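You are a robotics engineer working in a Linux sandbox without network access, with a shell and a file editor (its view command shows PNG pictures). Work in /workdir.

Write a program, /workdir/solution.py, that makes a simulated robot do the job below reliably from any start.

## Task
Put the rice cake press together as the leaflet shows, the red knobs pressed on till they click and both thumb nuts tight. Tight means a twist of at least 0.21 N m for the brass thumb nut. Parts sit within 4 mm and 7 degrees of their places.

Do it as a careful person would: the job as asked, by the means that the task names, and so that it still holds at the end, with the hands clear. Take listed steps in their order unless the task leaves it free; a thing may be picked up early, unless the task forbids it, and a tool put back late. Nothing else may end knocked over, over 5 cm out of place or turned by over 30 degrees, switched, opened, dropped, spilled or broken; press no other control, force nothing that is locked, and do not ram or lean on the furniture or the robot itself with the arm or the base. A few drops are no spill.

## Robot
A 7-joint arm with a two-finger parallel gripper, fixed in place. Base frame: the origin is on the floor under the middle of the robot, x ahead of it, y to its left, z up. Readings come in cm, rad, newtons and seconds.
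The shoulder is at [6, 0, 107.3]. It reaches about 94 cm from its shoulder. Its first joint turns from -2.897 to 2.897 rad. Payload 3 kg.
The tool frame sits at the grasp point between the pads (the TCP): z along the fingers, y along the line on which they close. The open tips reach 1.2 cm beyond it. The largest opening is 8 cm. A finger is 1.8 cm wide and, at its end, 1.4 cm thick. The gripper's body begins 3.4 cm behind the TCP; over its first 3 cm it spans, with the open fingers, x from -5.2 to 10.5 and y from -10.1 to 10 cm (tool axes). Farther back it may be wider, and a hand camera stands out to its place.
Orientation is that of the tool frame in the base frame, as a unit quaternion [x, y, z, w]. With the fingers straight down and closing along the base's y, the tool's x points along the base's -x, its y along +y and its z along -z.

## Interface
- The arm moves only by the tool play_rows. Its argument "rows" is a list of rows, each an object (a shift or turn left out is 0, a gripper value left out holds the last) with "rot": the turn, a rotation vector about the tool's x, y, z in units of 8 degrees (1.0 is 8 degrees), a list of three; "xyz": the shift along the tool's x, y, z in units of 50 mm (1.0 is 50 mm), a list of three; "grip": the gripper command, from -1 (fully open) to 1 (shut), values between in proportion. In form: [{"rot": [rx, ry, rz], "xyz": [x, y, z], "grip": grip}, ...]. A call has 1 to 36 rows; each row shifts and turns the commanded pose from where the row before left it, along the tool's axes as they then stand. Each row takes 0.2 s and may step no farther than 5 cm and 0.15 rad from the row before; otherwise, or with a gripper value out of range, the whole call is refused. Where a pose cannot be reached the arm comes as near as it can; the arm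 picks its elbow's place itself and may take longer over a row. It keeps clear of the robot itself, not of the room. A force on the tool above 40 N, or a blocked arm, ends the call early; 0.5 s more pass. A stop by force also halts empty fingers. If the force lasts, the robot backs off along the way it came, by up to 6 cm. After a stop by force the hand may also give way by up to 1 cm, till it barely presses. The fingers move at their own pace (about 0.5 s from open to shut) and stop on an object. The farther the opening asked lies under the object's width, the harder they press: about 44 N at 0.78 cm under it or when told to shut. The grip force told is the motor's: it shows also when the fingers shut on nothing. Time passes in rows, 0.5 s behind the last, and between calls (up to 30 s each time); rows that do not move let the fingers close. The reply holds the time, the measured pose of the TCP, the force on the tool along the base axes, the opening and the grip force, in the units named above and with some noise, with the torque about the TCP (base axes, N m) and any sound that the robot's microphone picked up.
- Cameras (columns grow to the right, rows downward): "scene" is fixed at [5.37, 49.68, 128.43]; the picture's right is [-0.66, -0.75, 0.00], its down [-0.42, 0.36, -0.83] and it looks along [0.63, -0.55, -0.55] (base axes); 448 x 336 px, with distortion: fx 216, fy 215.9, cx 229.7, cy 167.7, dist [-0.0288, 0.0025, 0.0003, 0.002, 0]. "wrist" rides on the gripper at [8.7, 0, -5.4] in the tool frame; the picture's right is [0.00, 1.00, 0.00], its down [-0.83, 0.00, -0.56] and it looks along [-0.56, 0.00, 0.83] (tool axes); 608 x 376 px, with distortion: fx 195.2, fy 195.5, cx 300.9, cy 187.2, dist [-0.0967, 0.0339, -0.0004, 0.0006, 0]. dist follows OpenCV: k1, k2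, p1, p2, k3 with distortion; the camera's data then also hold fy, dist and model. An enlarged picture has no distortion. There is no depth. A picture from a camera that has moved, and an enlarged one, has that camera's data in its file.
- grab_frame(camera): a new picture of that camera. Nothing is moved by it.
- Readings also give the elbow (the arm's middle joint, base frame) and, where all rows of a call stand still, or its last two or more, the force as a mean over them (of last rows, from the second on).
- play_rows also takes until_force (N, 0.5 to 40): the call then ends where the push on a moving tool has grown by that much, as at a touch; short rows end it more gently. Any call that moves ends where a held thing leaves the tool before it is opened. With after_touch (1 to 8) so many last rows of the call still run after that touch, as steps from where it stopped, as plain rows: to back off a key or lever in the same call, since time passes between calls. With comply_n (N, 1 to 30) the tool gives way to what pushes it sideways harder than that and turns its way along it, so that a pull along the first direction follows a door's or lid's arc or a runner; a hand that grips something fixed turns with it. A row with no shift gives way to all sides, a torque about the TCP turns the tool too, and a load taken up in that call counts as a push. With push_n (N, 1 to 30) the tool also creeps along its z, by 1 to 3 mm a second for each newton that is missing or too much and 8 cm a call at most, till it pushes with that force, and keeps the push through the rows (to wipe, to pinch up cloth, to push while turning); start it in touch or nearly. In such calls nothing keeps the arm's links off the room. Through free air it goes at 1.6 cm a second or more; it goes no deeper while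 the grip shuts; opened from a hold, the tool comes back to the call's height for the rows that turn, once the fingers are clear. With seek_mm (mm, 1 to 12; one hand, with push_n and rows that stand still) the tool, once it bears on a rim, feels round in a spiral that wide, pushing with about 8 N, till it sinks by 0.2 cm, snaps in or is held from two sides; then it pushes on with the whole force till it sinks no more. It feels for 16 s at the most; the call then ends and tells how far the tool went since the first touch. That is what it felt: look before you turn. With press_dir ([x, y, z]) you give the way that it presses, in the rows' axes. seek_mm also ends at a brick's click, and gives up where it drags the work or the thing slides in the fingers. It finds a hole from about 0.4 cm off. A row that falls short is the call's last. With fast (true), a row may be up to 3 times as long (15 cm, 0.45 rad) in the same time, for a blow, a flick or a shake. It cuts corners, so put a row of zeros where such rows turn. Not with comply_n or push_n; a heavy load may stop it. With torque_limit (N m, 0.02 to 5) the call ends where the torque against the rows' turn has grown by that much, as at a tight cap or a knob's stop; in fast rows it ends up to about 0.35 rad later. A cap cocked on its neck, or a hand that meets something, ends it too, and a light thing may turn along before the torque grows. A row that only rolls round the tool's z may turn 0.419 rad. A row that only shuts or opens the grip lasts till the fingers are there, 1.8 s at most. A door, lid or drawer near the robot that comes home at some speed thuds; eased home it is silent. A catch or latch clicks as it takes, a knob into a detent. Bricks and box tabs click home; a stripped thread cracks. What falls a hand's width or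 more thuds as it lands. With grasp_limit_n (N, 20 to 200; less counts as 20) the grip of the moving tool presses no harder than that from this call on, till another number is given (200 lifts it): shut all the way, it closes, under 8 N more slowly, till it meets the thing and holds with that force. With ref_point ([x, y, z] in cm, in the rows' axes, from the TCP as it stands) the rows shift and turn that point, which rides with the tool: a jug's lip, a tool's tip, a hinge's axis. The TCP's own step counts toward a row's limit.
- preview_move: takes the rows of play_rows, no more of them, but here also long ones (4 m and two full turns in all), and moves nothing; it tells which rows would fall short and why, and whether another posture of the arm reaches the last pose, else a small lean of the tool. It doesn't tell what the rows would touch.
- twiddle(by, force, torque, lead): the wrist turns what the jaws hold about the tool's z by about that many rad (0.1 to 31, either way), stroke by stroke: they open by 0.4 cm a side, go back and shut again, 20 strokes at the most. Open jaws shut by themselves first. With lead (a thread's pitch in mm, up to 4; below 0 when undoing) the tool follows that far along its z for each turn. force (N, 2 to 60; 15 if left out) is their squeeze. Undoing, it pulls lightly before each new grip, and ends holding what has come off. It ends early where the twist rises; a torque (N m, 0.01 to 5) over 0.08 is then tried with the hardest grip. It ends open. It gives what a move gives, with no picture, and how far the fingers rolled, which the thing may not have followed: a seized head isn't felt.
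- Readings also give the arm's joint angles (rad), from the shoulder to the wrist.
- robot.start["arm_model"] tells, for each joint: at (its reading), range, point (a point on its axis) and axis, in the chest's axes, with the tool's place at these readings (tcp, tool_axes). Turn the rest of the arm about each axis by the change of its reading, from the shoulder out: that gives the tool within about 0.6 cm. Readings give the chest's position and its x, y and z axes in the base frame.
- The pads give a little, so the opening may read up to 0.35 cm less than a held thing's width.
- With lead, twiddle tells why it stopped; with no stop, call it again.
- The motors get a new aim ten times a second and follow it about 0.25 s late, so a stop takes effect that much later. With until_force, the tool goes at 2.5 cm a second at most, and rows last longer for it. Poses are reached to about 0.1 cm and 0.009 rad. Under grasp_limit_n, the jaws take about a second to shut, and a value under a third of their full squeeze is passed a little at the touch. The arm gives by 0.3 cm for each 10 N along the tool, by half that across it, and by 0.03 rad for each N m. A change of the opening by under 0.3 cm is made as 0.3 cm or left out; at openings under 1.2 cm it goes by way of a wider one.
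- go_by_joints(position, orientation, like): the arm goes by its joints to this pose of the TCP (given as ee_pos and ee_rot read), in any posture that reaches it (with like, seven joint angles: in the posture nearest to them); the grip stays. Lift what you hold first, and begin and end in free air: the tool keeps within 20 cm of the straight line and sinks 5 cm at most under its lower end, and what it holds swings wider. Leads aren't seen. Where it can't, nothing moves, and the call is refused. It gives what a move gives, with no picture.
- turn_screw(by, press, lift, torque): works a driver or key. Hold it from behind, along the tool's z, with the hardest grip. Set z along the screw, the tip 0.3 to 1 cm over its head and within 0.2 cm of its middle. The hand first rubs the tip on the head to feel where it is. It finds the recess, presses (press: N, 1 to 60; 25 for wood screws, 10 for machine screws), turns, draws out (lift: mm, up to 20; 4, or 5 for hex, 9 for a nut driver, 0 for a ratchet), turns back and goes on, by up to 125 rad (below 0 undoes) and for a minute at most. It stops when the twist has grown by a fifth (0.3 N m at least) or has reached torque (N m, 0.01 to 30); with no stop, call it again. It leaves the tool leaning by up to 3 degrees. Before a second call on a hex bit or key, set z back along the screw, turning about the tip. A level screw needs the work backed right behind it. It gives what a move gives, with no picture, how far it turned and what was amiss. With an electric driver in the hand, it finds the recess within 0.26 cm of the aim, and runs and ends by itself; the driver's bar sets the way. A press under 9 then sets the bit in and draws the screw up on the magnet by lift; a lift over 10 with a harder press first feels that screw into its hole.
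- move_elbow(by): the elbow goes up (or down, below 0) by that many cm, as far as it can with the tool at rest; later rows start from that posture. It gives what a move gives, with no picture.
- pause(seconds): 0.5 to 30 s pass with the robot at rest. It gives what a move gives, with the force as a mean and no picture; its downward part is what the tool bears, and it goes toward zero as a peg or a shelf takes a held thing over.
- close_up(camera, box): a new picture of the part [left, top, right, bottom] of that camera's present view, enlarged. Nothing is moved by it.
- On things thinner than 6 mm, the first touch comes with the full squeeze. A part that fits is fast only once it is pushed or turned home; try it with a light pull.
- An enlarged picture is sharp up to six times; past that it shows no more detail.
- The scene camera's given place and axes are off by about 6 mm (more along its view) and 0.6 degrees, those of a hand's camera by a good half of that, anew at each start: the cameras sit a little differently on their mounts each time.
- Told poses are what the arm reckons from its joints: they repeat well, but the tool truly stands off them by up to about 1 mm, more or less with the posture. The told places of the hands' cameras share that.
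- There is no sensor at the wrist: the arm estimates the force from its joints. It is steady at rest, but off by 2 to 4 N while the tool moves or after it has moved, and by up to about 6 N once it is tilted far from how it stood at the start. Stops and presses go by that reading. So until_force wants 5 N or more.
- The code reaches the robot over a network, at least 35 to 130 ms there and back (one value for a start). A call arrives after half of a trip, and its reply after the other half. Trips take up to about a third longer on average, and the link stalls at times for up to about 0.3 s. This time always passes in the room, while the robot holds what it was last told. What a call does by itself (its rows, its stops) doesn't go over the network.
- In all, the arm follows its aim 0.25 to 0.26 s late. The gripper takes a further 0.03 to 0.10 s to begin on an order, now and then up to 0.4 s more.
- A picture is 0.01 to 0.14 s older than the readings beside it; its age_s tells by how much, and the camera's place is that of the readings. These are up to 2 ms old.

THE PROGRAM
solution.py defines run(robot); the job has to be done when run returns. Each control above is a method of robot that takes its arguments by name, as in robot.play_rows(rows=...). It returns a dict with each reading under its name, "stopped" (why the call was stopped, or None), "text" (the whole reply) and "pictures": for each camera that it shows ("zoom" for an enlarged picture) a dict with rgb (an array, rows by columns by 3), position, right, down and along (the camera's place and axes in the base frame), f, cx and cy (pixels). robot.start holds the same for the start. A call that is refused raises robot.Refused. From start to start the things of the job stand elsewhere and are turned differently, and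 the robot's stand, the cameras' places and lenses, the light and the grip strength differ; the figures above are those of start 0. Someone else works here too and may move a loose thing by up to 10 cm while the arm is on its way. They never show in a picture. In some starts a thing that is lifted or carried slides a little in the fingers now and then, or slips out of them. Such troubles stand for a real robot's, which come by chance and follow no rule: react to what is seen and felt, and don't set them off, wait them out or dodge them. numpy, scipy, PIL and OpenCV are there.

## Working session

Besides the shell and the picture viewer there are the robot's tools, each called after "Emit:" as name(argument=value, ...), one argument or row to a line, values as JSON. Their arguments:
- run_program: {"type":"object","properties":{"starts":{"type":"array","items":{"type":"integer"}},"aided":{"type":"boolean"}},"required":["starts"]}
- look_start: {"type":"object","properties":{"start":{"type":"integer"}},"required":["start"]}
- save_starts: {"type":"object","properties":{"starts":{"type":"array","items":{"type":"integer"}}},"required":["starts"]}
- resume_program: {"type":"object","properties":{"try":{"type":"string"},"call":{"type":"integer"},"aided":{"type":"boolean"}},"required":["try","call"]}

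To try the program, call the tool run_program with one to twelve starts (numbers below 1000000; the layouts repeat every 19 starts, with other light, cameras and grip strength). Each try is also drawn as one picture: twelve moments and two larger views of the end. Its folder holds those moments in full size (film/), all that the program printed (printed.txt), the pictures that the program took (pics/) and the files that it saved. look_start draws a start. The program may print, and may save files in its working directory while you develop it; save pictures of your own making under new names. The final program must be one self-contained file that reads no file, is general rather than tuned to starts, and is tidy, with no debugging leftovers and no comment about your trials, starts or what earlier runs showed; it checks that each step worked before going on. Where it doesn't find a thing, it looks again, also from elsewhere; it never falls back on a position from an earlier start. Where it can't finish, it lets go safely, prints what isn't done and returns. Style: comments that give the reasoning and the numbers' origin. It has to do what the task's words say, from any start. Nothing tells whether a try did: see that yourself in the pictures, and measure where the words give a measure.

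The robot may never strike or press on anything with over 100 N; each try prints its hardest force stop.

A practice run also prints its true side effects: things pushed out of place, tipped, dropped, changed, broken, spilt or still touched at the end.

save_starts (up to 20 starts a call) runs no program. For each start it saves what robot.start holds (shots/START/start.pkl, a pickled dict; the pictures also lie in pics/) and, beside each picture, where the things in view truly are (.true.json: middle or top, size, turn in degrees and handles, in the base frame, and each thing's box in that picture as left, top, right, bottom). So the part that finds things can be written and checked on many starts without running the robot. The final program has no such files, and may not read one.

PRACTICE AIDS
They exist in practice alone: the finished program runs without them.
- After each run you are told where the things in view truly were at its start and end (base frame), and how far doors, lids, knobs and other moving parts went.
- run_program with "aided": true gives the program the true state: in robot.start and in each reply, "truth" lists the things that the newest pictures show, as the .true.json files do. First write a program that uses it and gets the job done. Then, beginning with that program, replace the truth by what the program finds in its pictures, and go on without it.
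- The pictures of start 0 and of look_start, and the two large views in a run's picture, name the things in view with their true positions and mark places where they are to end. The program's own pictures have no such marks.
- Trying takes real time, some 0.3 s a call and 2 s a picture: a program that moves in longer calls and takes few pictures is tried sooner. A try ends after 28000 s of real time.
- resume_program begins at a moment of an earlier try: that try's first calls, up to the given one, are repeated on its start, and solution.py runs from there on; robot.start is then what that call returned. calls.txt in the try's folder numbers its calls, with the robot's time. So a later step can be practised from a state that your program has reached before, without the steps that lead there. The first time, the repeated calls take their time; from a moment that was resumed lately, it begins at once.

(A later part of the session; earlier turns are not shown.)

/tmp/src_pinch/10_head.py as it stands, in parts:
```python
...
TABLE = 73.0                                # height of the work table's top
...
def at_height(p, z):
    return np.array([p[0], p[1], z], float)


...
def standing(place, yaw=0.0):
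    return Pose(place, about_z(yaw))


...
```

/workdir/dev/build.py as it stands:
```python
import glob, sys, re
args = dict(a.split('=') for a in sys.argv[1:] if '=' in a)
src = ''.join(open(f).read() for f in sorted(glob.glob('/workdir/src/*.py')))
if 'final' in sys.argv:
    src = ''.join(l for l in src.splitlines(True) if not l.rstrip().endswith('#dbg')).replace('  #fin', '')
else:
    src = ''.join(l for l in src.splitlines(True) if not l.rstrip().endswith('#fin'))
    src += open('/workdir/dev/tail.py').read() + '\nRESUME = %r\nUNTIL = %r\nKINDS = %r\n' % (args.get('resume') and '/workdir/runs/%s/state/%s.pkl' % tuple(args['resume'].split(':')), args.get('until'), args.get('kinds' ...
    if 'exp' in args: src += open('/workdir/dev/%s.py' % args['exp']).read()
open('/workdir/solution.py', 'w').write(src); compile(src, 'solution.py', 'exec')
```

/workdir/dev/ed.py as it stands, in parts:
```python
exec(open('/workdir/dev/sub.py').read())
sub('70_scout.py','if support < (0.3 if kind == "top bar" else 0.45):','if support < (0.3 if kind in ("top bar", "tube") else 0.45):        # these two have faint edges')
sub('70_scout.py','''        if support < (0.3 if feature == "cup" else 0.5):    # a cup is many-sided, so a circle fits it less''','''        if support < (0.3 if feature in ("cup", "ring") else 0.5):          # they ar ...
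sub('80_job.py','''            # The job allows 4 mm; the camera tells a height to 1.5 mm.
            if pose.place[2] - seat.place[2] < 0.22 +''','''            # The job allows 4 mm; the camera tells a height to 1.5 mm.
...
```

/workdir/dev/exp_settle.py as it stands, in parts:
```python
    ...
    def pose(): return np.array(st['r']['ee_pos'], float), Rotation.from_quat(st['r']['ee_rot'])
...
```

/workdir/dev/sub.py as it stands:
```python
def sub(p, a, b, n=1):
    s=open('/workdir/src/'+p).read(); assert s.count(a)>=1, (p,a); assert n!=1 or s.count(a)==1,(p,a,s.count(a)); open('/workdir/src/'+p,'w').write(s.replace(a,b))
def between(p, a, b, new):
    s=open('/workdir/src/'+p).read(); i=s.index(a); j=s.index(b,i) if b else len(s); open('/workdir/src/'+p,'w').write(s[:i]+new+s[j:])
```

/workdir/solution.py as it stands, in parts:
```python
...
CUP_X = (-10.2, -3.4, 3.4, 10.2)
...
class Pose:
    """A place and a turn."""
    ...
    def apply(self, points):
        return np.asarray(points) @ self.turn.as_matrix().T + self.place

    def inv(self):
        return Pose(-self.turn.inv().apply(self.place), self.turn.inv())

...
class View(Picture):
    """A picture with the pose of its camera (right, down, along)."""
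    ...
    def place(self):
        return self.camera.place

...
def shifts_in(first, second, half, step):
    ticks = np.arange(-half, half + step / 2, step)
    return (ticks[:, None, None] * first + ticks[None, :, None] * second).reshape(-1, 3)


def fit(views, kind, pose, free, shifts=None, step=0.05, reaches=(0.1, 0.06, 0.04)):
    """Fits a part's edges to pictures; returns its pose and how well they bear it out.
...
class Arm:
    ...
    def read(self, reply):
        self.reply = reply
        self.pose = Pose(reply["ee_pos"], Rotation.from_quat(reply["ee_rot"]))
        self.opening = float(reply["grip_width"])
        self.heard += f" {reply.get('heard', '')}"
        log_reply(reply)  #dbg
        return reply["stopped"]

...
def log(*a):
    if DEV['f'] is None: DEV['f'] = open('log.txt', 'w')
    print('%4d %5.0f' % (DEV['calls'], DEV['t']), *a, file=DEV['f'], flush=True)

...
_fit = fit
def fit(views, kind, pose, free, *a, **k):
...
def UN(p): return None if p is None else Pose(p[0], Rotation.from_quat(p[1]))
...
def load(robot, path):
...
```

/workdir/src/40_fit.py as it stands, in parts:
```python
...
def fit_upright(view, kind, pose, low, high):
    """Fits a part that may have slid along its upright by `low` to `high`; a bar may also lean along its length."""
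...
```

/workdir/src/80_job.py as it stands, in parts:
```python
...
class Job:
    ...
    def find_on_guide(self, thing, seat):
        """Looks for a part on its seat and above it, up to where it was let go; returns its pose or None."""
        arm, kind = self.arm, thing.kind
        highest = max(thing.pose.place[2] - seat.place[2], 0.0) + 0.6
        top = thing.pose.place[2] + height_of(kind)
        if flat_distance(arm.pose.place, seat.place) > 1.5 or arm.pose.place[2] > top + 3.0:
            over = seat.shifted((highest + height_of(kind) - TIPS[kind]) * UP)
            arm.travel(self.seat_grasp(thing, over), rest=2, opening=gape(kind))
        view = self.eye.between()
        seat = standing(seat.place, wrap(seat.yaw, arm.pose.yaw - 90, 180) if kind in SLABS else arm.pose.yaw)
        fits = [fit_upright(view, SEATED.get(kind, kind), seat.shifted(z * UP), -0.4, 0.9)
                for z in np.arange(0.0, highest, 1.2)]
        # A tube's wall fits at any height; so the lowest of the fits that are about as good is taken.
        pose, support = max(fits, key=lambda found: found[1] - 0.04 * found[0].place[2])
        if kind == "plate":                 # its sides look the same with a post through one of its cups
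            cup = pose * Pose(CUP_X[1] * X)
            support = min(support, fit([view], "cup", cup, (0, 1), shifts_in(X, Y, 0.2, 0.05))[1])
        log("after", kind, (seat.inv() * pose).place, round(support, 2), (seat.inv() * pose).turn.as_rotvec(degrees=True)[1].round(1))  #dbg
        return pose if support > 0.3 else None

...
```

```bash
cd /workdir/dev; cat tfar.py | head -30; cat > tcup.py <<'E'
import sys,glob,re,os,pickle
src=open('/workdir/solution.py').read()
exec(src)
os.chdir('/tmp')
def un(d):
    v=View.__new__(View); v.__dict__.update(d); v.image=v.image.astype(np.float32)/80; v.camera=UN(d['camera']); v.tool=UN(d['tool']); return v
res=[]
for lg in sorted(glob.glob('/workdir/runs/0[3-6]*/log.txt')):
    for l in open(lg):
        m=re.match(r'\s*(\d+)\s+\d+ after plate \[(.*)\] ([\d.]+)',l)
        if not m: continue
        f=os.path.dirname(lg)+'/fits/%04d_fit_upright_plate.pkl'%int(m[1])
        if not os.path.exists(f): continue
        d,kind,p0,p1,s=pickle.load(open(f,'rb')); v=un(d); pose=UN(p1)
        try:
            cup=pose*Pose(CUP_X[1]*X)
            q,sc=_fit([v],"cup",cup,(0,1),shifts_in(X,Y,0.2,0.05))
            res.append((round(sc,2),round(s,2),m[3],lg.split('/')[3],(cup.inv()*q).place.round(2).tolist(), round(pose.inv().apply(v.place)[0],1)))
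        except Exception as e: print(f,e)
res.sort()
for r in res[:25]: print(r)
print(len(res), np.percentile([r[0] for r in res],[10,50,90]))
E
python3 tcup.py
```

```text
from sim import *
for s in range(19):
    st=pickle.load(open(f'/workdir/states/{s}.pkl','rb'))
    print(s,[(t['kind'],round(flat_distance(t['pose'][0],SHOULDER),1)) for t in st['things'] if flat_distance(t['pose'][0],SHOULDER)>78 and t['kind']!='base'])
(0.0, 0.0, '0.97', '040_start17', [0.2, 0.06, 0.02], np.float64(-9.4))
(0.0, 0.07, '0.9', '049_start20', [-0.06, 0.21, -0.01], np.float64(-9.3))
(0.0, 0.08, '0.66', '058_start24', [0.28, 0.0, 0.05], np.float64(-9.5))
(0.0, 0.08, '0.78', '049_start37', [-0.22, -0.04, -0.03], np.float64(-9.0))
(0.0, 0.08, '0.91', '060_start37', [-0.04, 0.22, -0.01], np.float64(-8.7))
(0.0, 0.08, '0.97', '061_start54', [-0.21, 0.07, -0.03], np.float64(-9.6))
(0.0, 0.09, '0.76', '042_start17', [-0.19, -0.21, -0.03], np.float64(-9.6))
(0.0, 0.09, '0.83', '040_start15', [-0.16, 0.14, -0.02], np.float64(-9.6))
(0.0, 0.09, '0.9', '054_start39', [-0.14, 0.15, -0.02], np.float64(-9.0))
(0.0, 0.09, '0.92', '049_start22', [-0.16, 0.19, -0.02], np.float64(-9.2))
(0.0, 0.1, '0.0', '069_start2', [0.28, -0.01, 0.03], np.float64(-9.6))
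(0.0, 0.1, '0.75', '061_start44', [-0.1, -0.11, -0.01], np.float64(-8.9))
(0.0, 0.11, '0.65', '061_start53', [-0.21, 0.19, -0.03], np.float64(-8.8))
(0.0, 0.11, '0.77', '040_start0', [-0.19, 0.21, -0.02], np.float64(-9.4))
(0.0, 0.11, '0.77', '049_start34', [-0.11, 0.15, -0.01], np.float64(-8.9))
(0.0, 0.11, '0.8', '036_start12', [-0.09, 0.19, -0.01], np.float64(-9.7))
(0.0, 0.11, '0.85', '049_start26', [-0.04, 0.18, -0.01], np.float64(-9.5))
(0.0, 0.11, '0.85', '069_start2', [-0.1, 0.18, -0.01], np.float64(-9.7))
(0.0, 0.12, '0.74', '058_start46', [-0.28, -0.0, -0.02], np.float64(-9.0))
(0.0, 0.12, '0.92', '049_start28', [-0.25, -0.04, -0.03], np.float64(-9.1))
(0.0, 0.13, '0.8', '054_start46', [-0.14, -0.14, -0.02], np.float64(-9.1))
(0.0, 0.15, '0.74', '061_start43', [-0.0, 0.28, -0.0], np.float64(-9.0))
(0.0, 0.16, '0.76', '040_start4', [-0.0, -0.28, -0.0], np.float64(-8.8))
(0.0, 0.19, '0.61', '040_start5', [0.14, 0.14, 0.01], np.float64(-8.8))
(0.0, 0.19, '0.65', '060_start31', [-0.16, -0.24, -0.02], np.float64(-9.5))
97 [0.   0.12 0.92]
```

```bash
cd /workdir/dev; python3 - <<'E'
s=open('tcup.py').read()
s=s.replace("pose=UN(p1)\n","pose=UN(p0); fit=_fit; seat=standing(at_height(pose.place,TABLE+1.3),pose.yaw); pose,s=fit_upright(v,'plate',seat,-0.4,0.9)\n")
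open('tcup.py','w').write(s)
E
python3 tcup.py
```

```text
(0.0, 0.09, '0.96', '040_start17', [0.04, 0.15, 0.01], np.float64(-11.0))
(0.0, 0.1, '0.96', '040_start17', [-0.06, 0.2, 0.01], np.float64(-6.9))
(0.0, 0.12, '0.92', '040_start17', [0.19, 0.21, -0.02], np.float64(-6.9))
(0.0, 0.13, '0.87', '040_start17', [-0.1, -0.05, 0.01], np.float64(-6.8))
(0.0, 0.13, '0.88', '040_start17', [0.11, -0.2, -0.01], np.float64(-6.8))
(0.0, 0.14, '0.89', '040_start17', [0.11, -0.15, -0.01], np.float64(-7.0))
(0.0, 0.14, '0.91', '040_start17', [0.04, 0.2, -0.0], np.float64(-6.9))
(0.0, 0.14, '0.94', '040_start17', [0.21, -0.19, -0.02], np.float64(-6.8))
(0.0, 0.16, '0.93', '043_start17', [0.15, 0.06, -0.01], np.float64(-7.7))
(0.0, 0.18, '0.9', '044_start17', [-0.1, -0.0, 0.01], np.float64(-7.2))
(0.0, 0.49, '0.0', '069_start16', [0.18, -0.04, -0.0], np.float64(-8.3))
(0.0, 0.49, '0.0', '069_start2', [-0.14, 0.01, 0.0], np.float64(-8.9))
(0.0, 0.51, '0.0', '069_start12', [-0.18, -0.14, 0.0], np.float64(-8.9))
(0.4, 0.75, '0.74', '058_start46', [-0.12, 0.01, -0.0], np.float64(-8.6))
(0.5, 0.81, '0.81', '060_start32', [-0.0, 0.08, 0.0], np.float64(-8.2))
(0.52, 0.64, '0.66', '058_start24', [-0.04, -0.02, 0.0], np.float64(-8.6))
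(0.52, 0.71, '0.71', '061_start50', [-0.04, 0.02, 0.0], np.float64(-8.7))
(0.52, 0.74, '0.74', '061_start43', [-0.09, 0.04, -0.0], np.float64(-8.4))
(0.52, 0.75, '0.75', '054_start36', [-0.02, 0.03, 0.0], np.float64(-8.5))
(0.52, 0.77, '0.78', '049_start37', [-0.08, -0.01, -0.0], np.float64(-8.3))
(0.52, 0.81, '0.83', '040_start15', [0.0, -0.04, 0.0], np.float64(-8.7))
(0.53, 0.79, '0.79', '054_start41', [-0.05, -0.01, 0.0], np.float64(-8.3))
(0.53, 0.81, '0.72', '049_start32', [-0.04, -0.02, 0.0], np.float64(-8.3))
(0.53, 0.81, '0.8', '054_start46', [0.0, 0.03, 0.0], np.float64(-8.4))
(0.55, 0.8, '0.8', '040_start6', [-0.02, 0.07, 0.0], np.float64(-8.2))
97 [0.   0.68 0.97]
```

```bash
cd /workdir; python3 - <<'E'
exec(open('/workdir/dev/sub.py').read())
sub('80_job.py','''        if kind == "plate":                 # its sides look the same with a post through one of its cups
            cup = pose * Pose(CUP_X[1] * X)
            support = min(support, fit([view], "cup", cup, (0, 1), shifts_in(X, Y, 0.2, 0.05))[1])
''','''        # The plate's sides look the same with a post through one of its cups, so a cup has to fit too.
        if kind == "plate" and fit([view], "cup", pose * Pose(CUP_X[1] * X), (0, 1), shifts_in(X, Y, 0.2, 0.05))[1] < 0.2:
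            return None
''')
E
python3 dev/build.py final; python3 dev/lint.py solution.py; awk 'length>120' solution.py
```

```text
once: ['__mul__']
attr never read: set()
        if kind == "plate" and fit([view], "cup", pose * Pose(CUP_X[1] * X), (0, 1), shifts_in(X, Y, 0.2, 0.05))[1] < 0.2:
```

```bash
cd /workdir; python3 - <<'E'
exec(open('/workdir/dev/sub.py').read())
sub('80_job.py','''        if kind == "plate" and fit([view], "cup", pose * Pose(CUP_X[1] * X), (0, 1), shifts_in(X, Y, 0.2, 0.05))[1] < 0.2:
''','''        cup = pose * Pose(CUP_X[1] * X)
        if kind == "plate" and fit([view], "cup", cup, (0, 1), shifts_in(X, Y, 0.2, 0.05))[1] < 0.2:
''')
E
python3 dev/build.py final; python3 dev/lint.py solution.py; awk 'length>120' solution.py; rm -rf src_bak12; cp -r src src_bak12; cp solution.py final_v12.py; grep -n "log(\|dbg\|open(\|pickle" solution.py; wc -l solution.py
```

```text
once: ['__mul__']
attr never read: set()
202:    hue = np.log(px[:, :2] / px[:, 1:])
2536 solution.py
```

Emit:
run_program(
  starts=[67,68,69,70,71,72,73,74,75,76,77,78],
)

```text
start 67: the program ran to its end; ended at 1146 s after 560 calls; force stops 0; side effects: pr tamper0 on the floor; picture: runs/070_start67/film.png
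truly, at the start (base frame, cm): press base middle [36.2, 48.3, 81.1], turned -40.0 degrees; green mould plate middle [27.5, 41.2, 73.5], turned -44.0 degrees; yellow press bar middle [26.2, 33.3, 73.6], turned -45.0 degrees; wooden top bar middle [19.2, 30.2, 73.6], turned -44.0 degrees; steel mould ring middle [6.1, 50.7, 74.2], turned 101.0 degrees; white tamper middle [33.9, 15.0, 76.7], turned -39.0 degrees; steel mould ring middle [19.3, 82.3, 74.2], turned 46.0 degrees; white tamper middle [53.6, 18.2, 76.7], turned -17.0 degrees; steel mould ring middle [-1.4, 68.1, 74.2], turned 106.0 degrees; white tamper middle [45.6, 5.2, 76.7], turned 0.0 degrees; steel mould ring middle [3.9, 73.7, 74.2], turned -59.0 degrees; white tamper middle [52.0, 26.5, 76.7], turned -126.0 degrees; guide tube middle [13.0, 70.6, 79.4], turned -56.0 degrees; guide tube middle [16.4, 65.7, 79.4], turned -56.0 degrees; red knob middle [61.2, 42.2, 73.9], turned 79.0 degrees; red knob middle [40.9, 17.1, 73.9], turned 5.0 degrees
truly, at the end (base frame, cm): press base middle [36.2, 48.3, 81.1], turned -40.0 degrees; green mould plate middle [36.2, 48.4, 74.8], turned -41.0 degrees; yellow press bar middle [26.2, 33.3, 73.6], turned -45.0 degrees; wooden top bar middle [19.1, 30.3, 73.6], turned -44.0 degrees; steel mould ring middle [28.4, 55.0, 75.5], turned 108.0 degrees; white tamper middle [17.5, -7.2, 6.0], turned 112.0 degrees; steel mould ring middle [43.9, 41.8, 75.5], turned -103.0 degrees; white tamper middle [53.6, 18.2, 76.7], turned -17.0 degrees; steel mould ring middle [33.6, 50.6, 75.5], turned 72.0 degrees; white tamper middle [45.6, 5.2, 76.7], turned 0.0 degrees; steel mould ring middle [38.8, 46.1, 75.5], turned -94.0 degrees; white tamper middle [52.0, 26.5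, 76.7], turned -126.0 degrees; guide tube middle [13.0, 70.6, 79.4], turned -56.0 degrees; guide tube middle [16.4, 65.7, 79.4], turned -56.0 degrees; red knob middle [61.2, 42.2, 73.9], turned 79.0 degrees; red knob middle [40.9, 17.1, 73.9], turned 5.0 degrees
Looking again, since the knob has moved.
Looking again, since the tamper slipped out.
Looking again, since a move was stopped: the arm fell short.
Looking again, since a move was stopped: the arm fell short.
Looking again, since a move was stopped: the arm fell short.
Looking again, since a move was stopped: the arm fell short.
Looking again, since a move was stopped: the arm fell short.
Looking again, since a move was stopped: the arm fell short.
Looking again, since a move was stopped: the arm fell short.
Looking again, since a move was stopped: the arm fell short.
Looking again, since a move was stopped: the arm fell short.
Looking again, since a move was stopped: the arm fell short.
Looking again, since a move was stopped: the arm fell short.
Looking again, since a move was stopped: the arm fell short.
Looking again, since a move was stopped: the arm fell short.
Looking again, since a move was stopped: the arm fell short.
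Giving up, since a move was stopped: the arm fell short. Not done: tamper, tamper, tamper, tamper, tube, tube, press bar, knob, knob, knob, knob, top bar, nut, nut.

start 68: the program ran to its end; ended at 1264 s after 625 calls; force stops 0; side effects: none; picture: runs/070_start68/film.png
truly, at the start (base frame, cm): press base middle [51.2, 59.8, 81.1], turned -39.0 degrees; green mould plate middle [45.6, 46.1, 73.5], turned 143.0 degrees; yellow press bar middle [36.6, 41.9, 73.6], turned -45.0 degrees; wooden top bar middle [33.3, 38.2, 73.6], turned -45.0 degrees; steel mould ring middle [5.1, 64.6, 74.2], turned -8.0 degrees; white tamper middle [60.2, 30.6, 76.7], turned -43.0 degrees; steel mould ring middle [28.4, 83.7, 74.2], turned 89.0 degrees; white tamper middle [52.6, 18.3, 76.7], turned -140.0 degrees; steel mould ring middle [21.2, 61.1, 74.2], turned -158.0 degrees; white tamper middle [75.4, 25.1, 76.7], turned 41.0 degrees; steel mould ring middle [14.0, 76.8, 74.2], turned -37.0 degrees; white tamper middle [60.2, 15.2, 76.7], turned 117.0 degrees; guide tube middle [24.9, 74.4, 79.4], turned -67.0 degrees; guide tube middle [27.2, 68.9, 79.4], turned -67.0 degrees; red knob middle [65.4, 40.8, 73.9], turned -69.0 degrees; red knob middle [69.8, 28.8, 73.9], turned 2.0 degrees
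truly, at the end (base frame, cm): press base middle [51.2, 59.8, 81.1], turned -39.0 degrees; green mould plate middle [51.2, 59.9, 74.8], turned 141.0 degrees; yellow press bar middle [51.2, 60.0, 79.9], turned -39.0 degrees; wooden top bar middle [51.2, 59.8, 86.4], turned -39.0 degrees; steel mould ring middle [48.5, 62.1, 75.5], turned -40.0 degrees; white tamper middle [53.9, 58.0, 78.0], turned -16.0 degrees; steel mould ring middle [59.1, 53.6, 75.5], turned -53.0 degrees; white tamper middle [43.2, 66.4, 78.0], turned -143.0 degrees; steel mould ring middle [43.2, 66.4, 75.5], turned -58.0 degrees; white tamper middle [59.2, 53.6, 78.0], turned 171.0 degrees; steel mould ring middle [53.8, 57.9, 75.5], turned -68.0 degrees; white tamper middle [48.5, 62.1, 78.0], turned 157.0 degrees; guide tube middle [63.1, 50.4, 80.5], turned -106.0 degrees; guide tube middle [39.3, 69.4, 80.5], turned -75.0 degrees; red knob middle [48.5, 62.1, 81.5], turned -48.0 degrees; red knob middle [43.2, 66.4, 81.5], turned -107.0 degrees
The press is put together: the knobs have clicked and both nuts are tight.

start 69: the program ran to its end; ended at 1376 s after 680 calls; force stops 0; side effects: none; picture: runs/070_start69/film.png
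truly, at the start (base frame, cm): press base middle [67.2, 8.3, 81.1], turned -101.0 degrees; green mould plate middle [54.0, 9.0, 73.5], turned -90.0 degrees; yellow press bar middle [45.4, 8.0, 73.6], turned -91.0 degrees; wooden top bar middle [38.8, 5.6, 73.6], turned -88.0 degrees; steel mould ring middle [39.7, 30.7, 74.2], turned 162.0 degrees; white tamper middle [64.0, -14.4, 76.7], turned 53.0 degrees; steel mould ring middle [48.4, 30.7, 74.2], turned -91.0 degrees; white tamper middle [52.6, -30.1, 76.7], turned 113.0 degrees; steel mould ring middle [40.6, 47.9, 74.2], turned 87.0 degrees; white tamper middle [46.5, -13.7, 76.7], turned 123.0 degrees; steel mould ring middle [49.7, 44.3, 74.2], turned -11.0 degrees; white tamper middle [63.3, -27.3, 76.7], turned 173.0 degrees; guide tube middle [61.7, 38.8, 79.4], turned -99.0 degrees; guide tube middle [60.8, 32.9, 79.4], turned -99.0 degrees; red knob middle [72.1, -18.2, 73.9], turned 146.0 degrees; red knob middle [52.8, -22.8, 73.9], turned -126.0 degrees
truly, at the end (base frame, cm): press base middle [67.2, 8.3, 81.1], turned -101.0 degrees; green mould plate middle [67.2, 8.2, 74.8], turned -101.0 degrees; yellow press bar middle [67.2, 8.2, 79.9], turned -101.0 degrees; wooden top bar middle [67.3, 8.2, 86.4], turned -101.0 degrees; steel mould ring middle [69.3, 18.2, 75.5], turned 145.0 degrees; white tamper middle [66.6, 4.9, 78.0], turned 47.0 degrees; steel mould ring middle [68.0, 11.5, 75.5], turned -121.0 degrees; white tamper middle [68.0, 11.4, 78.0], turned 155.0 degrees; steel mould ring middle [66.6, 4.9, 75.5], turned 37.0 degrees; white tamper middle [69.3, 18.2, 78.0], turned 144.0 degrees; steel mould ring middle [65.3, -1.8, 75.5], turned 158.0 degrees; white tamper middle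 [65.3, -1.8, 78.0], turned 53.0 degrees; guide tube middle [64.3, -6.7, 80.5], turned -130.0 degrees; guide tube middle [70.2, 23.2, 80.5], turned -107.0 degrees; red knob middle [66.6, 4.9, 81.5], turned -146.0 degrees; red knob middle [68.0, 11.4, 81.5], turned -125.0 degrees
Looking again, since the pictures of the plate do not agree.
Looking again, since the tamper has moved.
Looking again, since the tube slipped out.
The press is put together: the knobs have clicked and both nuts are tight.

start 70: the program ran to its end; ended at 1302 s after 643 calls; force stops 0; side effects: none; picture: runs/070_start70/film.png
truly, at the start (base frame, cm): press base middle [45.4, 38.5, 81.1], turned -42.0 degrees; green mould plate middle [38.7, 29.7, 73.5], turned -48.0 degrees; yellow press bar middle [33.4, 24.9, 73.6], turned -45.0 degrees; wooden top bar middle [28.9, 20.8, 73.6], turned -49.0 degrees; steel mould ring middle [12.3, 37.7, 74.2], turned -161.0 degrees; white tamper middle [52.3, 12.6, 76.7], turned 137.0 degrees; steel mould ring middle [3.1, 46.6, 74.2], turned -162.0 degrees; white tamper middle [64.9, 18.1, 76.7], turned 81.0 degrees; steel mould ring middle [10.2, 54.5, 74.2], turned 140.0 degrees; white tamper middle [59.0, 3.9, 76.7], turned -40.0 degrees; steel mould ring middle [18.4, 49.2, 74.2], turned -15.0 degrees; white tamper middle [70.6, 9.2, 76.7], turned 52.0 degrees; guide tube middle [22.3, 58.6, 79.4], turned -13.0 degrees; guide tube middle [28.1, 57.2, 79.4], turned -13.0 degrees; red knob middle [54.3, 6.7, 73.9], turned -149.0 degrees; red knob middle [56.1, 19.0, 73.9], turned 107.0 degrees
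truly, at the end (base frame, cm): press base middle [45.3, 38.5, 81.1], turned -42.0 degrees; green mould plate middle [45.4, 38.4, 74.8], turned -42.0 degrees; yellow press bar middle [45.4, 38.5, 79.9], turned -42.0 degrees; wooden top bar middle [45.4, 38.5, 86.4], turned -42.0 degrees; steel mould ring middle [37.9, 45.3, 75.5], turned -174.0 degrees; white tamper middle [37.9, 45.3, 78.0], turned 155.0 degrees; steel mould ring middle [42.8, 40.7, 75.5], turned 150.0 degrees; white tamper middle [47.9, 36.1, 78.0], turned 111.0 degrees; steel mould ring middle [53.0, 31.7, 75.5], turned 62.0 degrees; white tamper middle [42.8, 40.8, 78.0], turned -4.0 degrees; steel mould ring middle [47.9, 36.2, 75.5], turned -42.0 degrees; white tamper middle [53.0, 31.7, 78.0], turned 81.0 degrees; guide tube middle [34.1, 48.6, 80.5], turned -27.0 degrees; guide tube middle [56.6, 28.3, 80.5], turned -54.0 degrees; red knob middle [37.9, 45.3, 81.5], turned -72.0 degrees; red knob middle [42.8, 40.8, 81.5], turned 137.0 degrees
The press is put together: the knobs have clicked and both nuts are tight.

start 71: the program ran to its end; ended at 1624 s after 763 calls; force stops 0; side effects: none; picture: runs/070_start71/film.png
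truly, at the start (base frame, cm): press base middle [60.9, 29.7, 81.1], turned -43.0 degrees; green mould plate middle [52.8, 24.1, 73.5], turned -46.0 degrees; yellow press bar middle [51.7, 14.1, 73.6], turned -50.0 degrees; wooden top bar middle [33.7, 21.1, 73.6], turned -46.0 degrees; steel mould ring middle [43.0, 68.3, 74.2], turned -30.0 degrees; white tamper middle [66.4, -2.5, 76.7], turned 51.0 degrees; steel mould ring middle [30.5, 44.8, 74.2], turned -124.0 degrees; white tamper middle [87.1, 4.2, 76.7], turned 140.0 degrees; steel mould ring middle [36.6, 39.9, 74.2], turned -42.0 degrees; white tamper middle [87.8, 13.2, 76.7], turned -110.0 degrees; steel mould ring middle [13.9, 48.0, 74.2], turned 99.0 degrees; white tamper middle [79.3, 8.0, 76.7], turned 119.0 degrees; guide tube middle [40.9, 54.6, 79.4], turned -42.0 degrees; guide tube middle [45.4, 50.6, 79.4], turned -42.0 degrees; red knob middle [82.4, 18.2, 73.9], turned 68.0 degrees; red knob middle [57.9, -2.1, 73.9], turned 175.0 degrees
truly, at the end (base frame, cm): press base middle [60.8, 29.7, 81.1], turned -43.0 degrees; green mould plate middle [60.8, 29.8, 74.8], turned -43.0 degrees; yellow press bar middle [60.9, 29.8, 79.9], turned -43.0 degrees; wooden top bar middle [60.8, 29.8, 86.4], turned -43.0 degrees; steel mould ring middle [68.3, 22.8, 75.5], turned -158.0 degrees; white tamper middle [53.6, 36.8, 78.0], turned 86.0 degrees; steel mould ring middle [63.4, 27.5, 75.5], turned -162.0 degrees; white tamper middle [63.3, 27.4, 78.0], turned -177.0 degrees; steel mould ring middle [58.4, 32.1, 75.5], turned -58.0 degrees; white tamper middle [68.3, 22.9, 78.0], turned -153.0 degrees; steel mould ring middle [53.5, 36.8, 75.5], turned 121.0 degrees; white tamper middle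 [58.5, 32.1, 78.0], turned 143.0 degrees; guide tube middle [71.9, 19.3, 80.5], turned -90.0 degrees; guide tube middle [49.8, 40.2, 80.5], turned -49.0 degrees; red knob middle [68.3, 22.9, 81.5], turned 104.0 degrees; red knob middle [53.6, 36.8, 81.5], turned 66.0 degrees
Looking again, since the plate slipped out.
Looking again, since the ring slipped out.
Looking again, since the knob slipped out.
The press is put together: the knobs have clicked and both nuts are tight.

start 72: the program ran to its end; ended at 1255 s after 629 calls; force stops 0; side effects: none; picture: runs/070_start72/film.png
truly, at the start (base frame, cm): press base middle [71.8, -1.9, 81.1], turned -93.0 degrees; green mould plate middle [60.9, 3.0, 73.5], turned -93.0 degrees; yellow press bar middle [52.0, 3.9, 73.6], turned -92.0 degrees; wooden top bar middle [45.7, 4.8, 73.6], turned -88.0 degrees; steel mould ring middle [61.4, 44.3, 74.2], turned -22.0 degrees; white tamper middle [55.5, -19.8, 76.7], turned 57.0 degrees; steel mould ring middle [46.3, 41.0, 74.2], turned -60.0 degrees; white tamper middle [44.3, -18.4, 76.7], turned 46.0 degrees; steel mould ring middle [76.9, 47.7, 74.2], turned -140.0 degrees; white tamper middle [49.4, -29.5, 76.7], turned 61.0 degrees; steel mould ring middle [82.5, 34.3, 74.2], turned 77.0 degrees; white tamper middle [85.1, -31.8, 76.7], turned 139.0 degrees; guide tube middle [69.4, 34.4, 79.4], turned -89.0 degrees; guide tube middle [69.5, 28.4, 79.4], turned -89.0 degrees; red knob middle [78.6, -29.9, 73.9], turned 78.0 degrees; red knob middle [63.0, -18.1, 73.9], turned 17.0 degrees
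truly, at the end (base frame, cm): press base middle [71.8, -1.9, 81.1], turned -92.0 degrees; green mould plate middle [71.8, -2.0, 74.8], turned -93.0 degrees; yellow press bar middle [71.8, -1.9, 79.9], turned -93.0 degrees; wooden top bar middle [71.8, -1.9, 86.4], turned -93.0 degrees; steel mould ring middle [71.9, 1.4, 75.5], turned -13.0 degrees; white tamper middle [71.5, -5.4, 78.0], turned 80.0 degrees; steel mould ring middle [72.4, 8.2, 75.5], turned -147.0 degrees; white tamper middle [72.4, 8.2, 78.0], turned -21.0 degrees; steel mould ring middle [71.3, -12.1, 75.5], turned 43.0 degrees; white tamper middle [71.9, 1.5, 78.0], turned 95.0 degrees; steel mould ring middle [71.5, -5.4, 75.5], turned -44.0 degrees; white tamper middle [71.3, -12.2, 78.0], turned 75.0 degrees; guide tube middle [71.1, -17.1, 80.5], turned -130.0 degrees; guide tube middle [72.5, 13.3, 80.5], turned -98.0 degrees; red knob middle [71.3, -12.2, 81.5], turned -121.0 degrees; red knob middle [72.4, 8.2, 81.5], turned 24.0 degrees
The press is put together: the knobs have clicked and both nuts are tight.

start 73: the program ran to its end; ended at 1694 s after 858 calls; force stops 1, the hardest at 40 N; side effects: none; picture: runs/070_start73/film.png
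truly, at the start (base frame, cm): press base middle [47.0, 43.6, 81.1], turned -44.0 degrees; green mould plate middle [41.0, 35.0, 73.5], turned 134.0 degrees; yellow press bar middle [34.9, 29.8, 73.6], turned -48.0 degrees; wooden top bar middle [22.6, 31.7, 73.6], turned -47.0 degrees; steel mould ring middle [4.8, 67.1, 74.2], turned -131.0 degrees; white tamper middle [75.3, 29.0, 76.7], turned 136.0 degrees; steel mould ring middle [10.2, 57.6, 74.2], turned -146.0 degrees; white tamper middle [61.6, 8.1, 76.7], turned -149.0 degrees; steel mould ring middle [16.6, 70.6, 74.2], turned 123.0 degrees; white tamper middle [66.4, 24.7, 76.7], turned 151.0 degrees; steel mould ring middle [36.7, 78.1, 74.2], turned -152.0 degrees; white tamper middle [70.4, 15.0, 76.7], turned -38.0 degrees; guide tube middle [27.4, 69.0, 79.4], turned -48.0 degrees; guide tube middle [31.4, 64.6, 79.4], turned -48.0 degrees; red knob middle [64.7, 38.4, 73.9], turned -11.0 degrees; red knob middle [52.3, 51.4, 73.9], turned -178.0 degrees
truly, at the end (base frame, cm): press base middle [46.7, 43.1, 81.1], turned -42.0 degrees; green mould plate middle [46.7, 43.1, 74.8], turned 138.0 degrees; yellow press bar middle [46.7, 43.2, 79.9], turned -42.0 degrees; wooden top bar middle [22.6, 31.7, 73.6], turned -47.0 degrees; steel mould ring middle [44.3, 45.5, 75.5], turned -172.0 degrees; white tamper middle [54.2, 36.3, 78.0], turned -176.0 degrees; steel mould ring middle [39.3, 50.0, 75.5], turned -140.0 degrees; white tamper middle [39.3, 50.1, 78.0], turned 68.0 degrees; steel mould ring middle [49.3, 40.9, 75.5], turned 57.0 degrees; white tamper middle [44.3, 45.5, 78.0], turned 169.0 degrees; steel mould ring middle [54.3, 36.3, 75.5], turned 142.0 degrees; white tamper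 middle [49.3, 41.0, 78.0], turned 8.0 degrees; guide tube middle [58.0, 33.0, 80.5], turned -89.0 degrees; guide tube middle [35.5, 53.3, 80.5], turned -54.0 degrees; red knob middle [63.5, 46.8, 73.9], turned -28.0 degrees; red knob middle [44.3, 45.5, 81.5], turned 91.0 degrees
ing again, since the press bar slipped out.
Looking again, since the knob slipped out.
Looking again, since the knob slipped out.
Looking again, since a move was stopped: stopped in row 34: the arm was blocked (hand on something outside); the commanded pose is now the measured one.
Looking again, since a move was stopped: stopped in row 34: the arm was blocked (hand on something outside); the commanded pose is now the measured one.
Looking again, since a move was stopped: stopped in row 34: the arm was blocked (hand on something outside); the commanded pose is now the measured one.
Looking again, since a move was stopped: stopped in row 35: the arm was blocked (hand on something outside); the commanded pose is now the measured one.
Looking again, since a move was stopped: stopped in row 35: the arm was blocked (hand on something outside); the commanded pose is now the measured one.
Looking again, since a move was stopped: stopped in row 35: the arm was blocked (hand on something outside); the commanded pose is now the measured one.
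Looking again, since a move was stopped: stopped in row 35: the arm was blocked (hand on something outside); the commanded pose is now the measured one.
Looking again, since a move was stopped: stopped in row 36: the arm was blocked (hand on something outside); the commanded pose is now the measured one.
Looking again, since a move was stopped: stopped in row 35: the force on the tool passed its limit at 40 N (the readings are from after the stop); the commanded pose is now the measured one.
Looking again, since a move was stopped: stopped in row 35: the arm was blocked (hand on something outside); the commanded pose is now the measured one.
Looking again, since a move was stopped: stopped in row 35: the arm was blocked (hand on something outside); the commanded pose is now the measured one.
Looking again, since a move was stopped: stopped in row 35: the arm was blocked (hand on something outside); the commanded pose is now the measured one.
Looking again, since a move was stopped: stopped in row 35: the arm was blocked (hand on something outside); the commanded pose is now the measured one.
Looking again, since a move was stopped: stopped in row 35: the arm was blocked (hand on something outside); the commanded pose is now the measured one.
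Giving up, since a move was stopped: stopped in row 35: the arm was blocked (hand on something outside); the commanded pose is now the measured one. Not done: knob, knob, top bar, nut, nut.

start 74: the program ran to its end; ended at 603 s after 306 calls; force stops 0; side effects: none; picture: runs/070_start74/film.png
truly, at the start (base frame, cm): press base middle [73.2, 5.0, 81.1], turned -93.0 degrees; green mould plate middle [60.2, 6.8, 73.5], turned -95.0 degrees; yellow press bar middle [51.7, 4.6, 73.6], turned -87.0 degrees; wooden top bar middle [44.0, 4.8, 73.6], turned -89.0 degrees; steel mould ring middle [54.9, 44.9, 74.2], turned -86.0 degrees; white tamper middle [58.6, -22.0, 76.7], turned 100.0 degrees; steel mould ring middle [50.8, 27.4, 74.2], turned -146.0 degrees; white tamper middle [68.5, -24.8, 76.7], turned -141.0 degrees; steel mould ring middle [86.7, 32.7, 74.2], turned -52.0 degrees; white tamper middle [53.1, -29.1, 76.7], turned -58.0 degrees; steel mould ring middle [64.2, 29.1, 74.2], turned -166.0 degrees; white tamper middle [81.8, -24.8, 76.7], turned 68.0 degrees; guide tube middle [74.3, 37.9, 79.4], turned -102.0 degrees; guide tube middle [73.1, 32.1, 79.4], turned -102.0 degrees; red knob middle [67.3, -16.9, 73.9], turned 147.0 degrees; red knob middle [41.7, -15.8, 73.9], turned -128.0 degrees
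truly, at the end (base frame, cm): press base middle [73.2, 5.0, 81.1], turned -93.0 degrees; green mould plate middle [73.3, 4.9, 74.8], turned -93.0 degrees; yellow press bar middle [51.7, 4.6, 73.6], turned -87.0 degrees; wooden top bar middle [44.0, 4.8, 73.6], turned -89.0 degrees; steel mould ring middle [73.1, 1.4, 75.5], turned -125.0 degrees; white tamper middle [58.6, -22.0, 76.7], turned 100.0 degrees; steel mould ring middle [73.7, 15.1, 75.5], turned -130.0 degrees; white tamper middle [68.5, -24.8, 76.7], turned -141.0 degrees; steel mould ring middle [92.3, 34.0, 74.2], turned -51.0 degrees; white tamper middle [53.1, -29.1, 76.7], turned -58.0 degrees; steel mould ring middle [73.5, 8.3, 75.5], turned 173.0 degrees; white tamper middle [81.8, -24.8, 76.7], turned 68.0 degrees; guide tube middle [74.3, 37.9, 79.4], turned -102.0 degrees; guide tube middle [73.1, 32.1, 79.4], turned -102.0 degrees; red knob middle [67.3, -16.9, 73.9], turned 147.0 degrees; red knob middle [41.7, -15.8, 73.9], turned -128.0 degrees
Looking again, since the ring has moved.
Looking again, since the hand cannot get at the ring.
Looking again, since the hand cannot get at the ring.
Looking again, since the hand cannot get at the ring.
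Looking again, since the hand cannot get at the ring.
Looking again, since the hand cannot get at the ring.
Looking again, since the hand cannot get at the ring.
Looking again, since the hand cannot get at the ring.
Looking again, since the hand cannot get at the ring.
Looking again, since the hand cannot get at the ring.
Looking again, since the hand cannot get at the ring.
Looking again, since the hand cannot get at the ring.
Looking again, since the hand cannot get at the ring.
Looking again, since the hand cannot get at the ring.
Looking again, since the hand cannot get at the ring.
Giving up, since the hand cannot get at the ring. Not done: ring, tamper, tamper, tamper, tamper, tube, tube, press bar, knob, knob, knob, knob, top bar, nut, nut.

start 75: the program ran to its end; ended at 1444 s after 695 calls; force stops 0; side effects: none; picture: runs/070_start75/film.png
truly, at the start (base frame, cm): press base middle [42.7, 53.1, 81.1], turned -38.0 degrees; green mould plate middle [34.0, 42.8, 73.5], turned -46.0 degrees; yellow press bar middle [36.1, 31.2, 73.6], turned -46.0 degrees; wooden top bar middle [21.9, 36.0, 73.6], turned -46.0 degrees; steel mould ring middle [4.8, 50.8, 74.2], turned -164.0 degrees; white tamper middle [43.7, 12.0, 76.7], turned 50.0 degrees; steel mould ring middle [6.5, 63.1, 74.2], turned -102.0 degrees; white tamper middle [48.4, 27.2, 76.7], turned 121.0 degrees; steel mould ring middle [9.5, 79.5, 74.2], turned 64.0 degrees; white tamper middle [61.5, 15.0, 76.7], turned -83.0 degrees; steel mould ring middle [-1.5, 59.0, 74.2], turned -135.0 degrees; white tamper middle [68.3, 33.6, 76.7], turned 109.0 degrees; guide tube middle [21.9, 76.5, 79.4], turned -47.0 degrees; guide tube middle [26.0, 72.1, 79.4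], turned -47.0 degrees; red knob middle [83.1, 28.8, 73.9], turned 86.0 degrees; red knob middle [78.8, 38.1, 73.9], turned 115.0 degrees
truly, at the end (base frame, cm): press base middle [42.7, 53.1, 81.1], turned -38.0 degrees; green mould plate middle [42.7, 53.1, 74.8], turned 142.0 degrees; yellow press bar middle [42.8, 53.1, 79.9], turned -38.0 degrees; wooden top bar middle [42.7, 53.1, 86.4], turned -38.0 degrees; steel mould ring middle [34.7, 59.4, 75.5], turned -142.0 degrees; white tamper middle [34.7, 59.5, 78.0], turned 88.0 degrees; steel mould ring middle [45.4, 51.0, 75.5], turned -126.0 degrees; white tamper middle [40.1, 55.3, 78.0], turned 143.0 degrees; steel mould ring middle [50.7, 46.8, 75.5], turned -76.0 degrees; white tamper middle [45.4, 51.0, 78.0], turned -37.0 degrees; steel mould ring middle [40.1, 55.3, 75.5], turned -166.0 degrees; white tamper middle [50.8, 46.8, 78.0], turned 138.0 degrees; guide tube middle [54.7, 43.7, 80.5], turned -91.0 degrees; guide tube middle [30.8, 62.5, 80.5], turned -59.0 degrees; red knob middle [50.8, 46.8, 81.5], turned 65.0 degrees; red knob middle [45.4, 51.0, 81.5], turned 143.0 degrees
Looking again, since the plate slipped out.
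Looking again, since the ring slipped out.
Looking again, since the top bar slipped out.
The press is put together: the knobs have clicked and both nuts are tight.

start 76: the program ran to its end; ended at 932 s after 462 calls; force stops 0; side effects: none; picture: runs/070_start76/film.png
truly, at the start (base frame, cm): press base middle [74.3, -4.4, 81.1], turned -88.0 degrees; green mould plate middle [63.3, -2.3, 73.5], turned 90.0 degrees; yellow press bar middle [55.6, -3.2, 73.6], turned -87.0 degrees; wooden top bar middle [49.5, -6.3, 73.6], turned -93.0 degrees; steel mould ring middle [59.6, 19.5, 74.2], turned 40.0 degrees; white tamper middle [61.1, -39.2, 76.7], turned -6.0 degrees; steel mould ring middle [63.3, 28.6, 74.2], turned -111.0 degrees; white tamper middle [71.8, -28.2, 76.7], turned 154.0 degrees; steel mould ring middle [91.1, 22.9, 74.2], turned -116.0 degrees; white tamper middle [84.1, -45.0, 76.7], turned 47.0 degrees; steel mould ring middle [74.4, 40.1, 74.2], turned -28.0 degrees; white tamper middle [54.1, -35.7, 76.7], turned 32.0 degrees; guide tube middle [78.9, 28.2, 79.4], turned -93.0 degrees; guide tube middle [78.6, 22.2, 79.4], turned -93.0 degrees; red knob middle [83.9, -29.5, 73.9], turned -8.0 degrees; red knob middle [61.4, -22.4, 73.9], turned -23.0 degrees
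truly, at the end (base frame, cm): press base middle [74.3, -4.4, 81.1], turned -88.0 degrees; green mould plate middle [74.3, -4.4, 74.8], turned 92.0 degrees; yellow press bar middle [55.6, -3.2, 73.6], turned -87.0 degrees; wooden top bar middle [49.5, -6.3, 73.6], turned -93.0 degrees; steel mould ring middle [74.1, 5.8, 75.5], turned 137.0 degrees; white tamper middle [74.3, -0.9, 78.0], turned 27.0 degrees; steel mould ring middle [74.3, -1.0, 75.5], turned -91.0 degrees; white tamper middle [74.4, -7.8, 78.0], turned 175.0 degrees; steel mould ring middle [74.6, -14.6, 75.5], turned -6.0 degrees; white tamper middle [90.0, -45.0, 76.7], turned 47.0 degrees; steel mould ring middle [74.4, -7.8, 75.5], turned -58.0 degrees; white tamper middle [74.1, 5.8, 78.0], turned 59.0 degrees; guide tube middle [78.9, 28.2, 79.4], turned -93.0 degrees; guide tube middle [67.9, 36.9, 78.2], turned -82.0 degrees; red knob middle [61.4, -22.4, 73.9], turned -23.0 degrees; red knob middle [85.8, -11.1, 73.9], turned 43.0 degrees
Looking again, since the tamper has moved.
Looking again, since the hand cannot get at the tamper.
Looking again, since the hand cannot get at the tamper.
Looking again, since the hand cannot get at the tamper.
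Looking again, since the hand cannot get at the tamper.
Looking again, since the hand cannot get at the tamper.
Looking again, since the hand cannot get at the tamper.
Looking again, since the hand cannot get at the tamper.
Looking again, since the hand cannot get at the tamper.
Looking again, since the hand cannot get at the tamper.
Looking again, since the hand cannot get at the tamper.
Looking again, since the hand cannot get at the tamper.
Looking again, since the hand cannot get at the tamper.
Looking again, since the hand cannot get at the tamper.
Looking again, since the hand cannot get at the tamper.
Giving up, since the hand cannot get at the tamper. Not done: tamper, tube, tube, press bar, knob, knob, knob, knob, top bar, nut, nut.

start 77: the program ran to its end; ended at 1883 s after 997 calls; force stops 0; side effects: none; picture: runs/070_start77/film.png
truly, at the start (base frame, cm): press base middle [45.3, 45.5, 81.1], turned 137.0 degrees; green mould plate middle [37.3, 37.6, 73.5], turned -45.0 degrees; yellow press bar middle [32.5, 32.4, 73.6], turned -47.0 degrees; wooden top bar middle [28.9, 28.6, 73.6], turned -45.0 degrees; steel mould ring middle [14.4, 44.9, 74.2], turned -25.0 degrees; white tamper middle [57.4, 24.7, 76.7], turned 96.0 degrees; steel mould ring middle [13.0, 56.1, 74.2], turned 79.0 degrees; white tamper middle [55.6, 1.8, 76.7], turned -139.0 degrees; steel mould ring middle [24.4, 82.1, 74.2], turned 71.0 degrees; white tamper middle [68.6, 34.1, 76.7], turned -109.0 degrees; steel mould ring middle [21.5, 52.6, 74.2], turned 127.0 degrees; white tamper middle [72.6, 16.3, 76.7], turned 76.0 degrees; guide tube middle [24.2, 70.5, 79.4], turned -50.0 degrees; guide tube middle [28.0, 65.9, 79.4], turned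 -50.0 degrees; red knob middle [61.0, 9.9, 73.9], turned 76.0 degrees; red knob middle [52.1, 10.3, 73.9], turned 103.0 degrees
truly, at the end (base frame, cm): press base middle [45.3, 45.5, 81.1], turned 137.0 degrees; green mould plate middle [45.3, 45.6, 74.8], turned -43.0 degrees; yellow press bar middle [45.4, 45.6, 79.9], turned -43.0 degrees; wooden top bar middle [45.4, 45.5, 86.4], turned -43.0 degrees; steel mould ring middle [37.8, 52.6, 75.5], turned -23.0 degrees; white tamper middle [42.9, 47.9, 78.0], turned 124.0 degrees; steel mould ring middle [47.9, 43.3, 75.5], turned 42.0 degrees; white tamper middle [37.9, 52.6, 78.0], turned 167.0 degrees; steel mould ring middle [52.8, 38.7, 75.5], turned -74.0 degrees; white tamper middle [52.8, 38.7, 78.0], turned -69.0 degrees; steel mould ring middle [42.9, 48.0, 75.5], turned 107.0 degrees; white tamper middle [48.0, 43.3, 78.0], turned 110.0 degrees; guide tube middle [34.3, 55.9, 80.5], turned -60.0 degrees; red knob middle [42.9, 47.9, 81.5], turned 116.0 degrees; red knob middle [37.9, 52.6, 81.5], turned -86.0 degrees; red knob middle [48.0, 43.3, 81.5], turned -114.0 degrees
Looking again, since the ring slipped out.
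Looking again, since the tamper slipped out.
Looking again, since the tamper is not where it was.
Looking again, since the knob slipped out.
Looking again, since no nut is to be seen.
Looking again, since no nut is to be seen.
Looking again, since no nut is to be seen.
Looking again, since the hand cannot get at the nut.
Looking again, since no nut is to be seen.
Looking again, since no nut is to be seen.
Looking again, since the hand cannot get at the nut.
Looking again, since the hand cannot get at the nut.
Looking again, since no nut is to be seen.
Looking again, since no nut is to be seen.
Looking again, since no nut is to be seen.
Looking again, since no nut is to be seen.
Looking again, since no nut is to be seen.
Looking again, since no nut is to be seen.
Looking again, since no nut is to be seen.
Giving up, since no nut is to be seen. Not done: nut.

start 78: the program ran to its end; ended at 1481 s after 726 calls; force stops 0; side effects: none; picture: runs/070_start78/film.png
truly, at the start (base frame, cm): press base middle [47.1, 35.8, 81.1], turned -42.0 degrees; green mould plate middle [38.9, 30.4, 73.5], turned -45.0 degrees; yellow press bar middle [27.3, 31.0, 73.6], turned -43.0 degrees; wooden top bar middle [28.1, 19.8, 73.6], turned -44.0 degrees; steel mould ring middle [9.3, 55.5, 74.2], turned -131.0 degrees; white tamper middle [52.9, 6.2, 76.7], turned 179.0 degrees; steel mould ring middle [20.4, 60.4, 74.2], turned 68.0 degrees; white tamper middle [73.7, 8.3, 76.7], turned -84.0 degrees; steel mould ring middle [25.3, 50.6, 74.2], turned 23.0 degrees; white tamper middle [57.1, 12.1, 76.7], turned 145.0 degrees; steel mould ring middle [15.8, 66.2, 74.2], turned -45.0 degrees; white tamper middle [58.5, -1.7, 76.7], turned -65.0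 degrees; guide tube middle [33.0, 70.2, 79.4], turned -67.0 degrees; guide tube middle [35.4, 64.7, 79.4], turned -67.0 degrees; red knob middle [46.5, 9.1, 73.9], turned -71.0 degrees; red knob middle [69.9, 18.3, 73.9], turned -154.0 degrees
truly, at the end (base frame, cm): press base middle [47.0, 35.8, 81.1], turned -42.0 degrees; green mould plate middle [47.0, 35.9, 74.8], turned -43.0 degrees; yellow press bar middle [47.0, 35.9, 79.9], turned -43.0 degrees; wooden top bar middle [47.1, 35.8, 86.4], turned -42.0 degrees; steel mould ring middle [44.5, 38.1, 75.5], turned -168.0 degrees; white tamper middle [39.6, 42.9, 78.0], turned -106.0 degrees; steel mould ring middle [49.6, 33.6, 75.5], turned 33.0 degrees; white tamper middle [54.5, 29.0, 78.0], turned -54.0 degrees; steel mould ring middle [39.6, 42.8, 75.5], turned 23.0 degrees; white tamper middle [44.5, 38.1, 78.0], turned -177.0 degrees; steel mould ring middle [54.5, 29.0, 75.5], turned 150.0 degrees; white tamper middle [49.6, 33.7, 78.0], turned -17.0 degrees; guide tube middle [58.3, 25.6, 80.5], turned -114.0 degrees; guide tube middle [35.9, 46.1, 80.5], turned -74.0 degrees; red knob middle [39.6, 42.9, 81.5], turned 49.0 degrees; red knob middle [49.6, 33.7, 81.5], turned 157.0 degrees
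Looking again, since the ring slipped out.
Looking again, since the top bar slipped out.
Looking again, since a move was stopped: the arm fell short.
Looking again, since a move was stopped: the arm fell short.
Looking again, since the nut slipped out.
The press is put together: the knobs have clicked and both nuts are tight.
```

```bash
cd /workdir; cmp solution.py final_v12.py && echo same; ls runs/070_start67 runs/070_start67/film; cat runs/070_start73/printed.txt | cut -c1-150 | head -8
```

```text
same
runs/070_start67:
calls.txt
film
film.png
pics
printed.txt
solution.py

runs/070_start67/film:
00_0s.png
01_53s.png
02_95s.png
03_137s.png
04_197s.png
05_277s.png
06_382s.png
07_539s.png
08_736s.png
09_860s.png
10_1015s.png
11_1146s.png
Looking again, since the press bar slipped out.
Looking again, since the press bar slipped out.
Looking again, since the knob slipped out.
Looking again, since the knob slipped out.
Looking again, since a move was stopped: stopped in row 34: the arm was blocked (hand on something outside); the commanded pose is now the measured on
Looking again, since a move was stopped: stopped in row 34: the arm was blocked (hand on something outside); the commanded pose is now the measured on
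Looking again, since a move was stopped: stopped in row 34: the arm was blocked (hand on something outside); the commanded pose is now the measured on
Looking again, since a move was stopped: stopped in row 35: the arm was blocked (hand on something outside); the commanded pose is now the measured on
```

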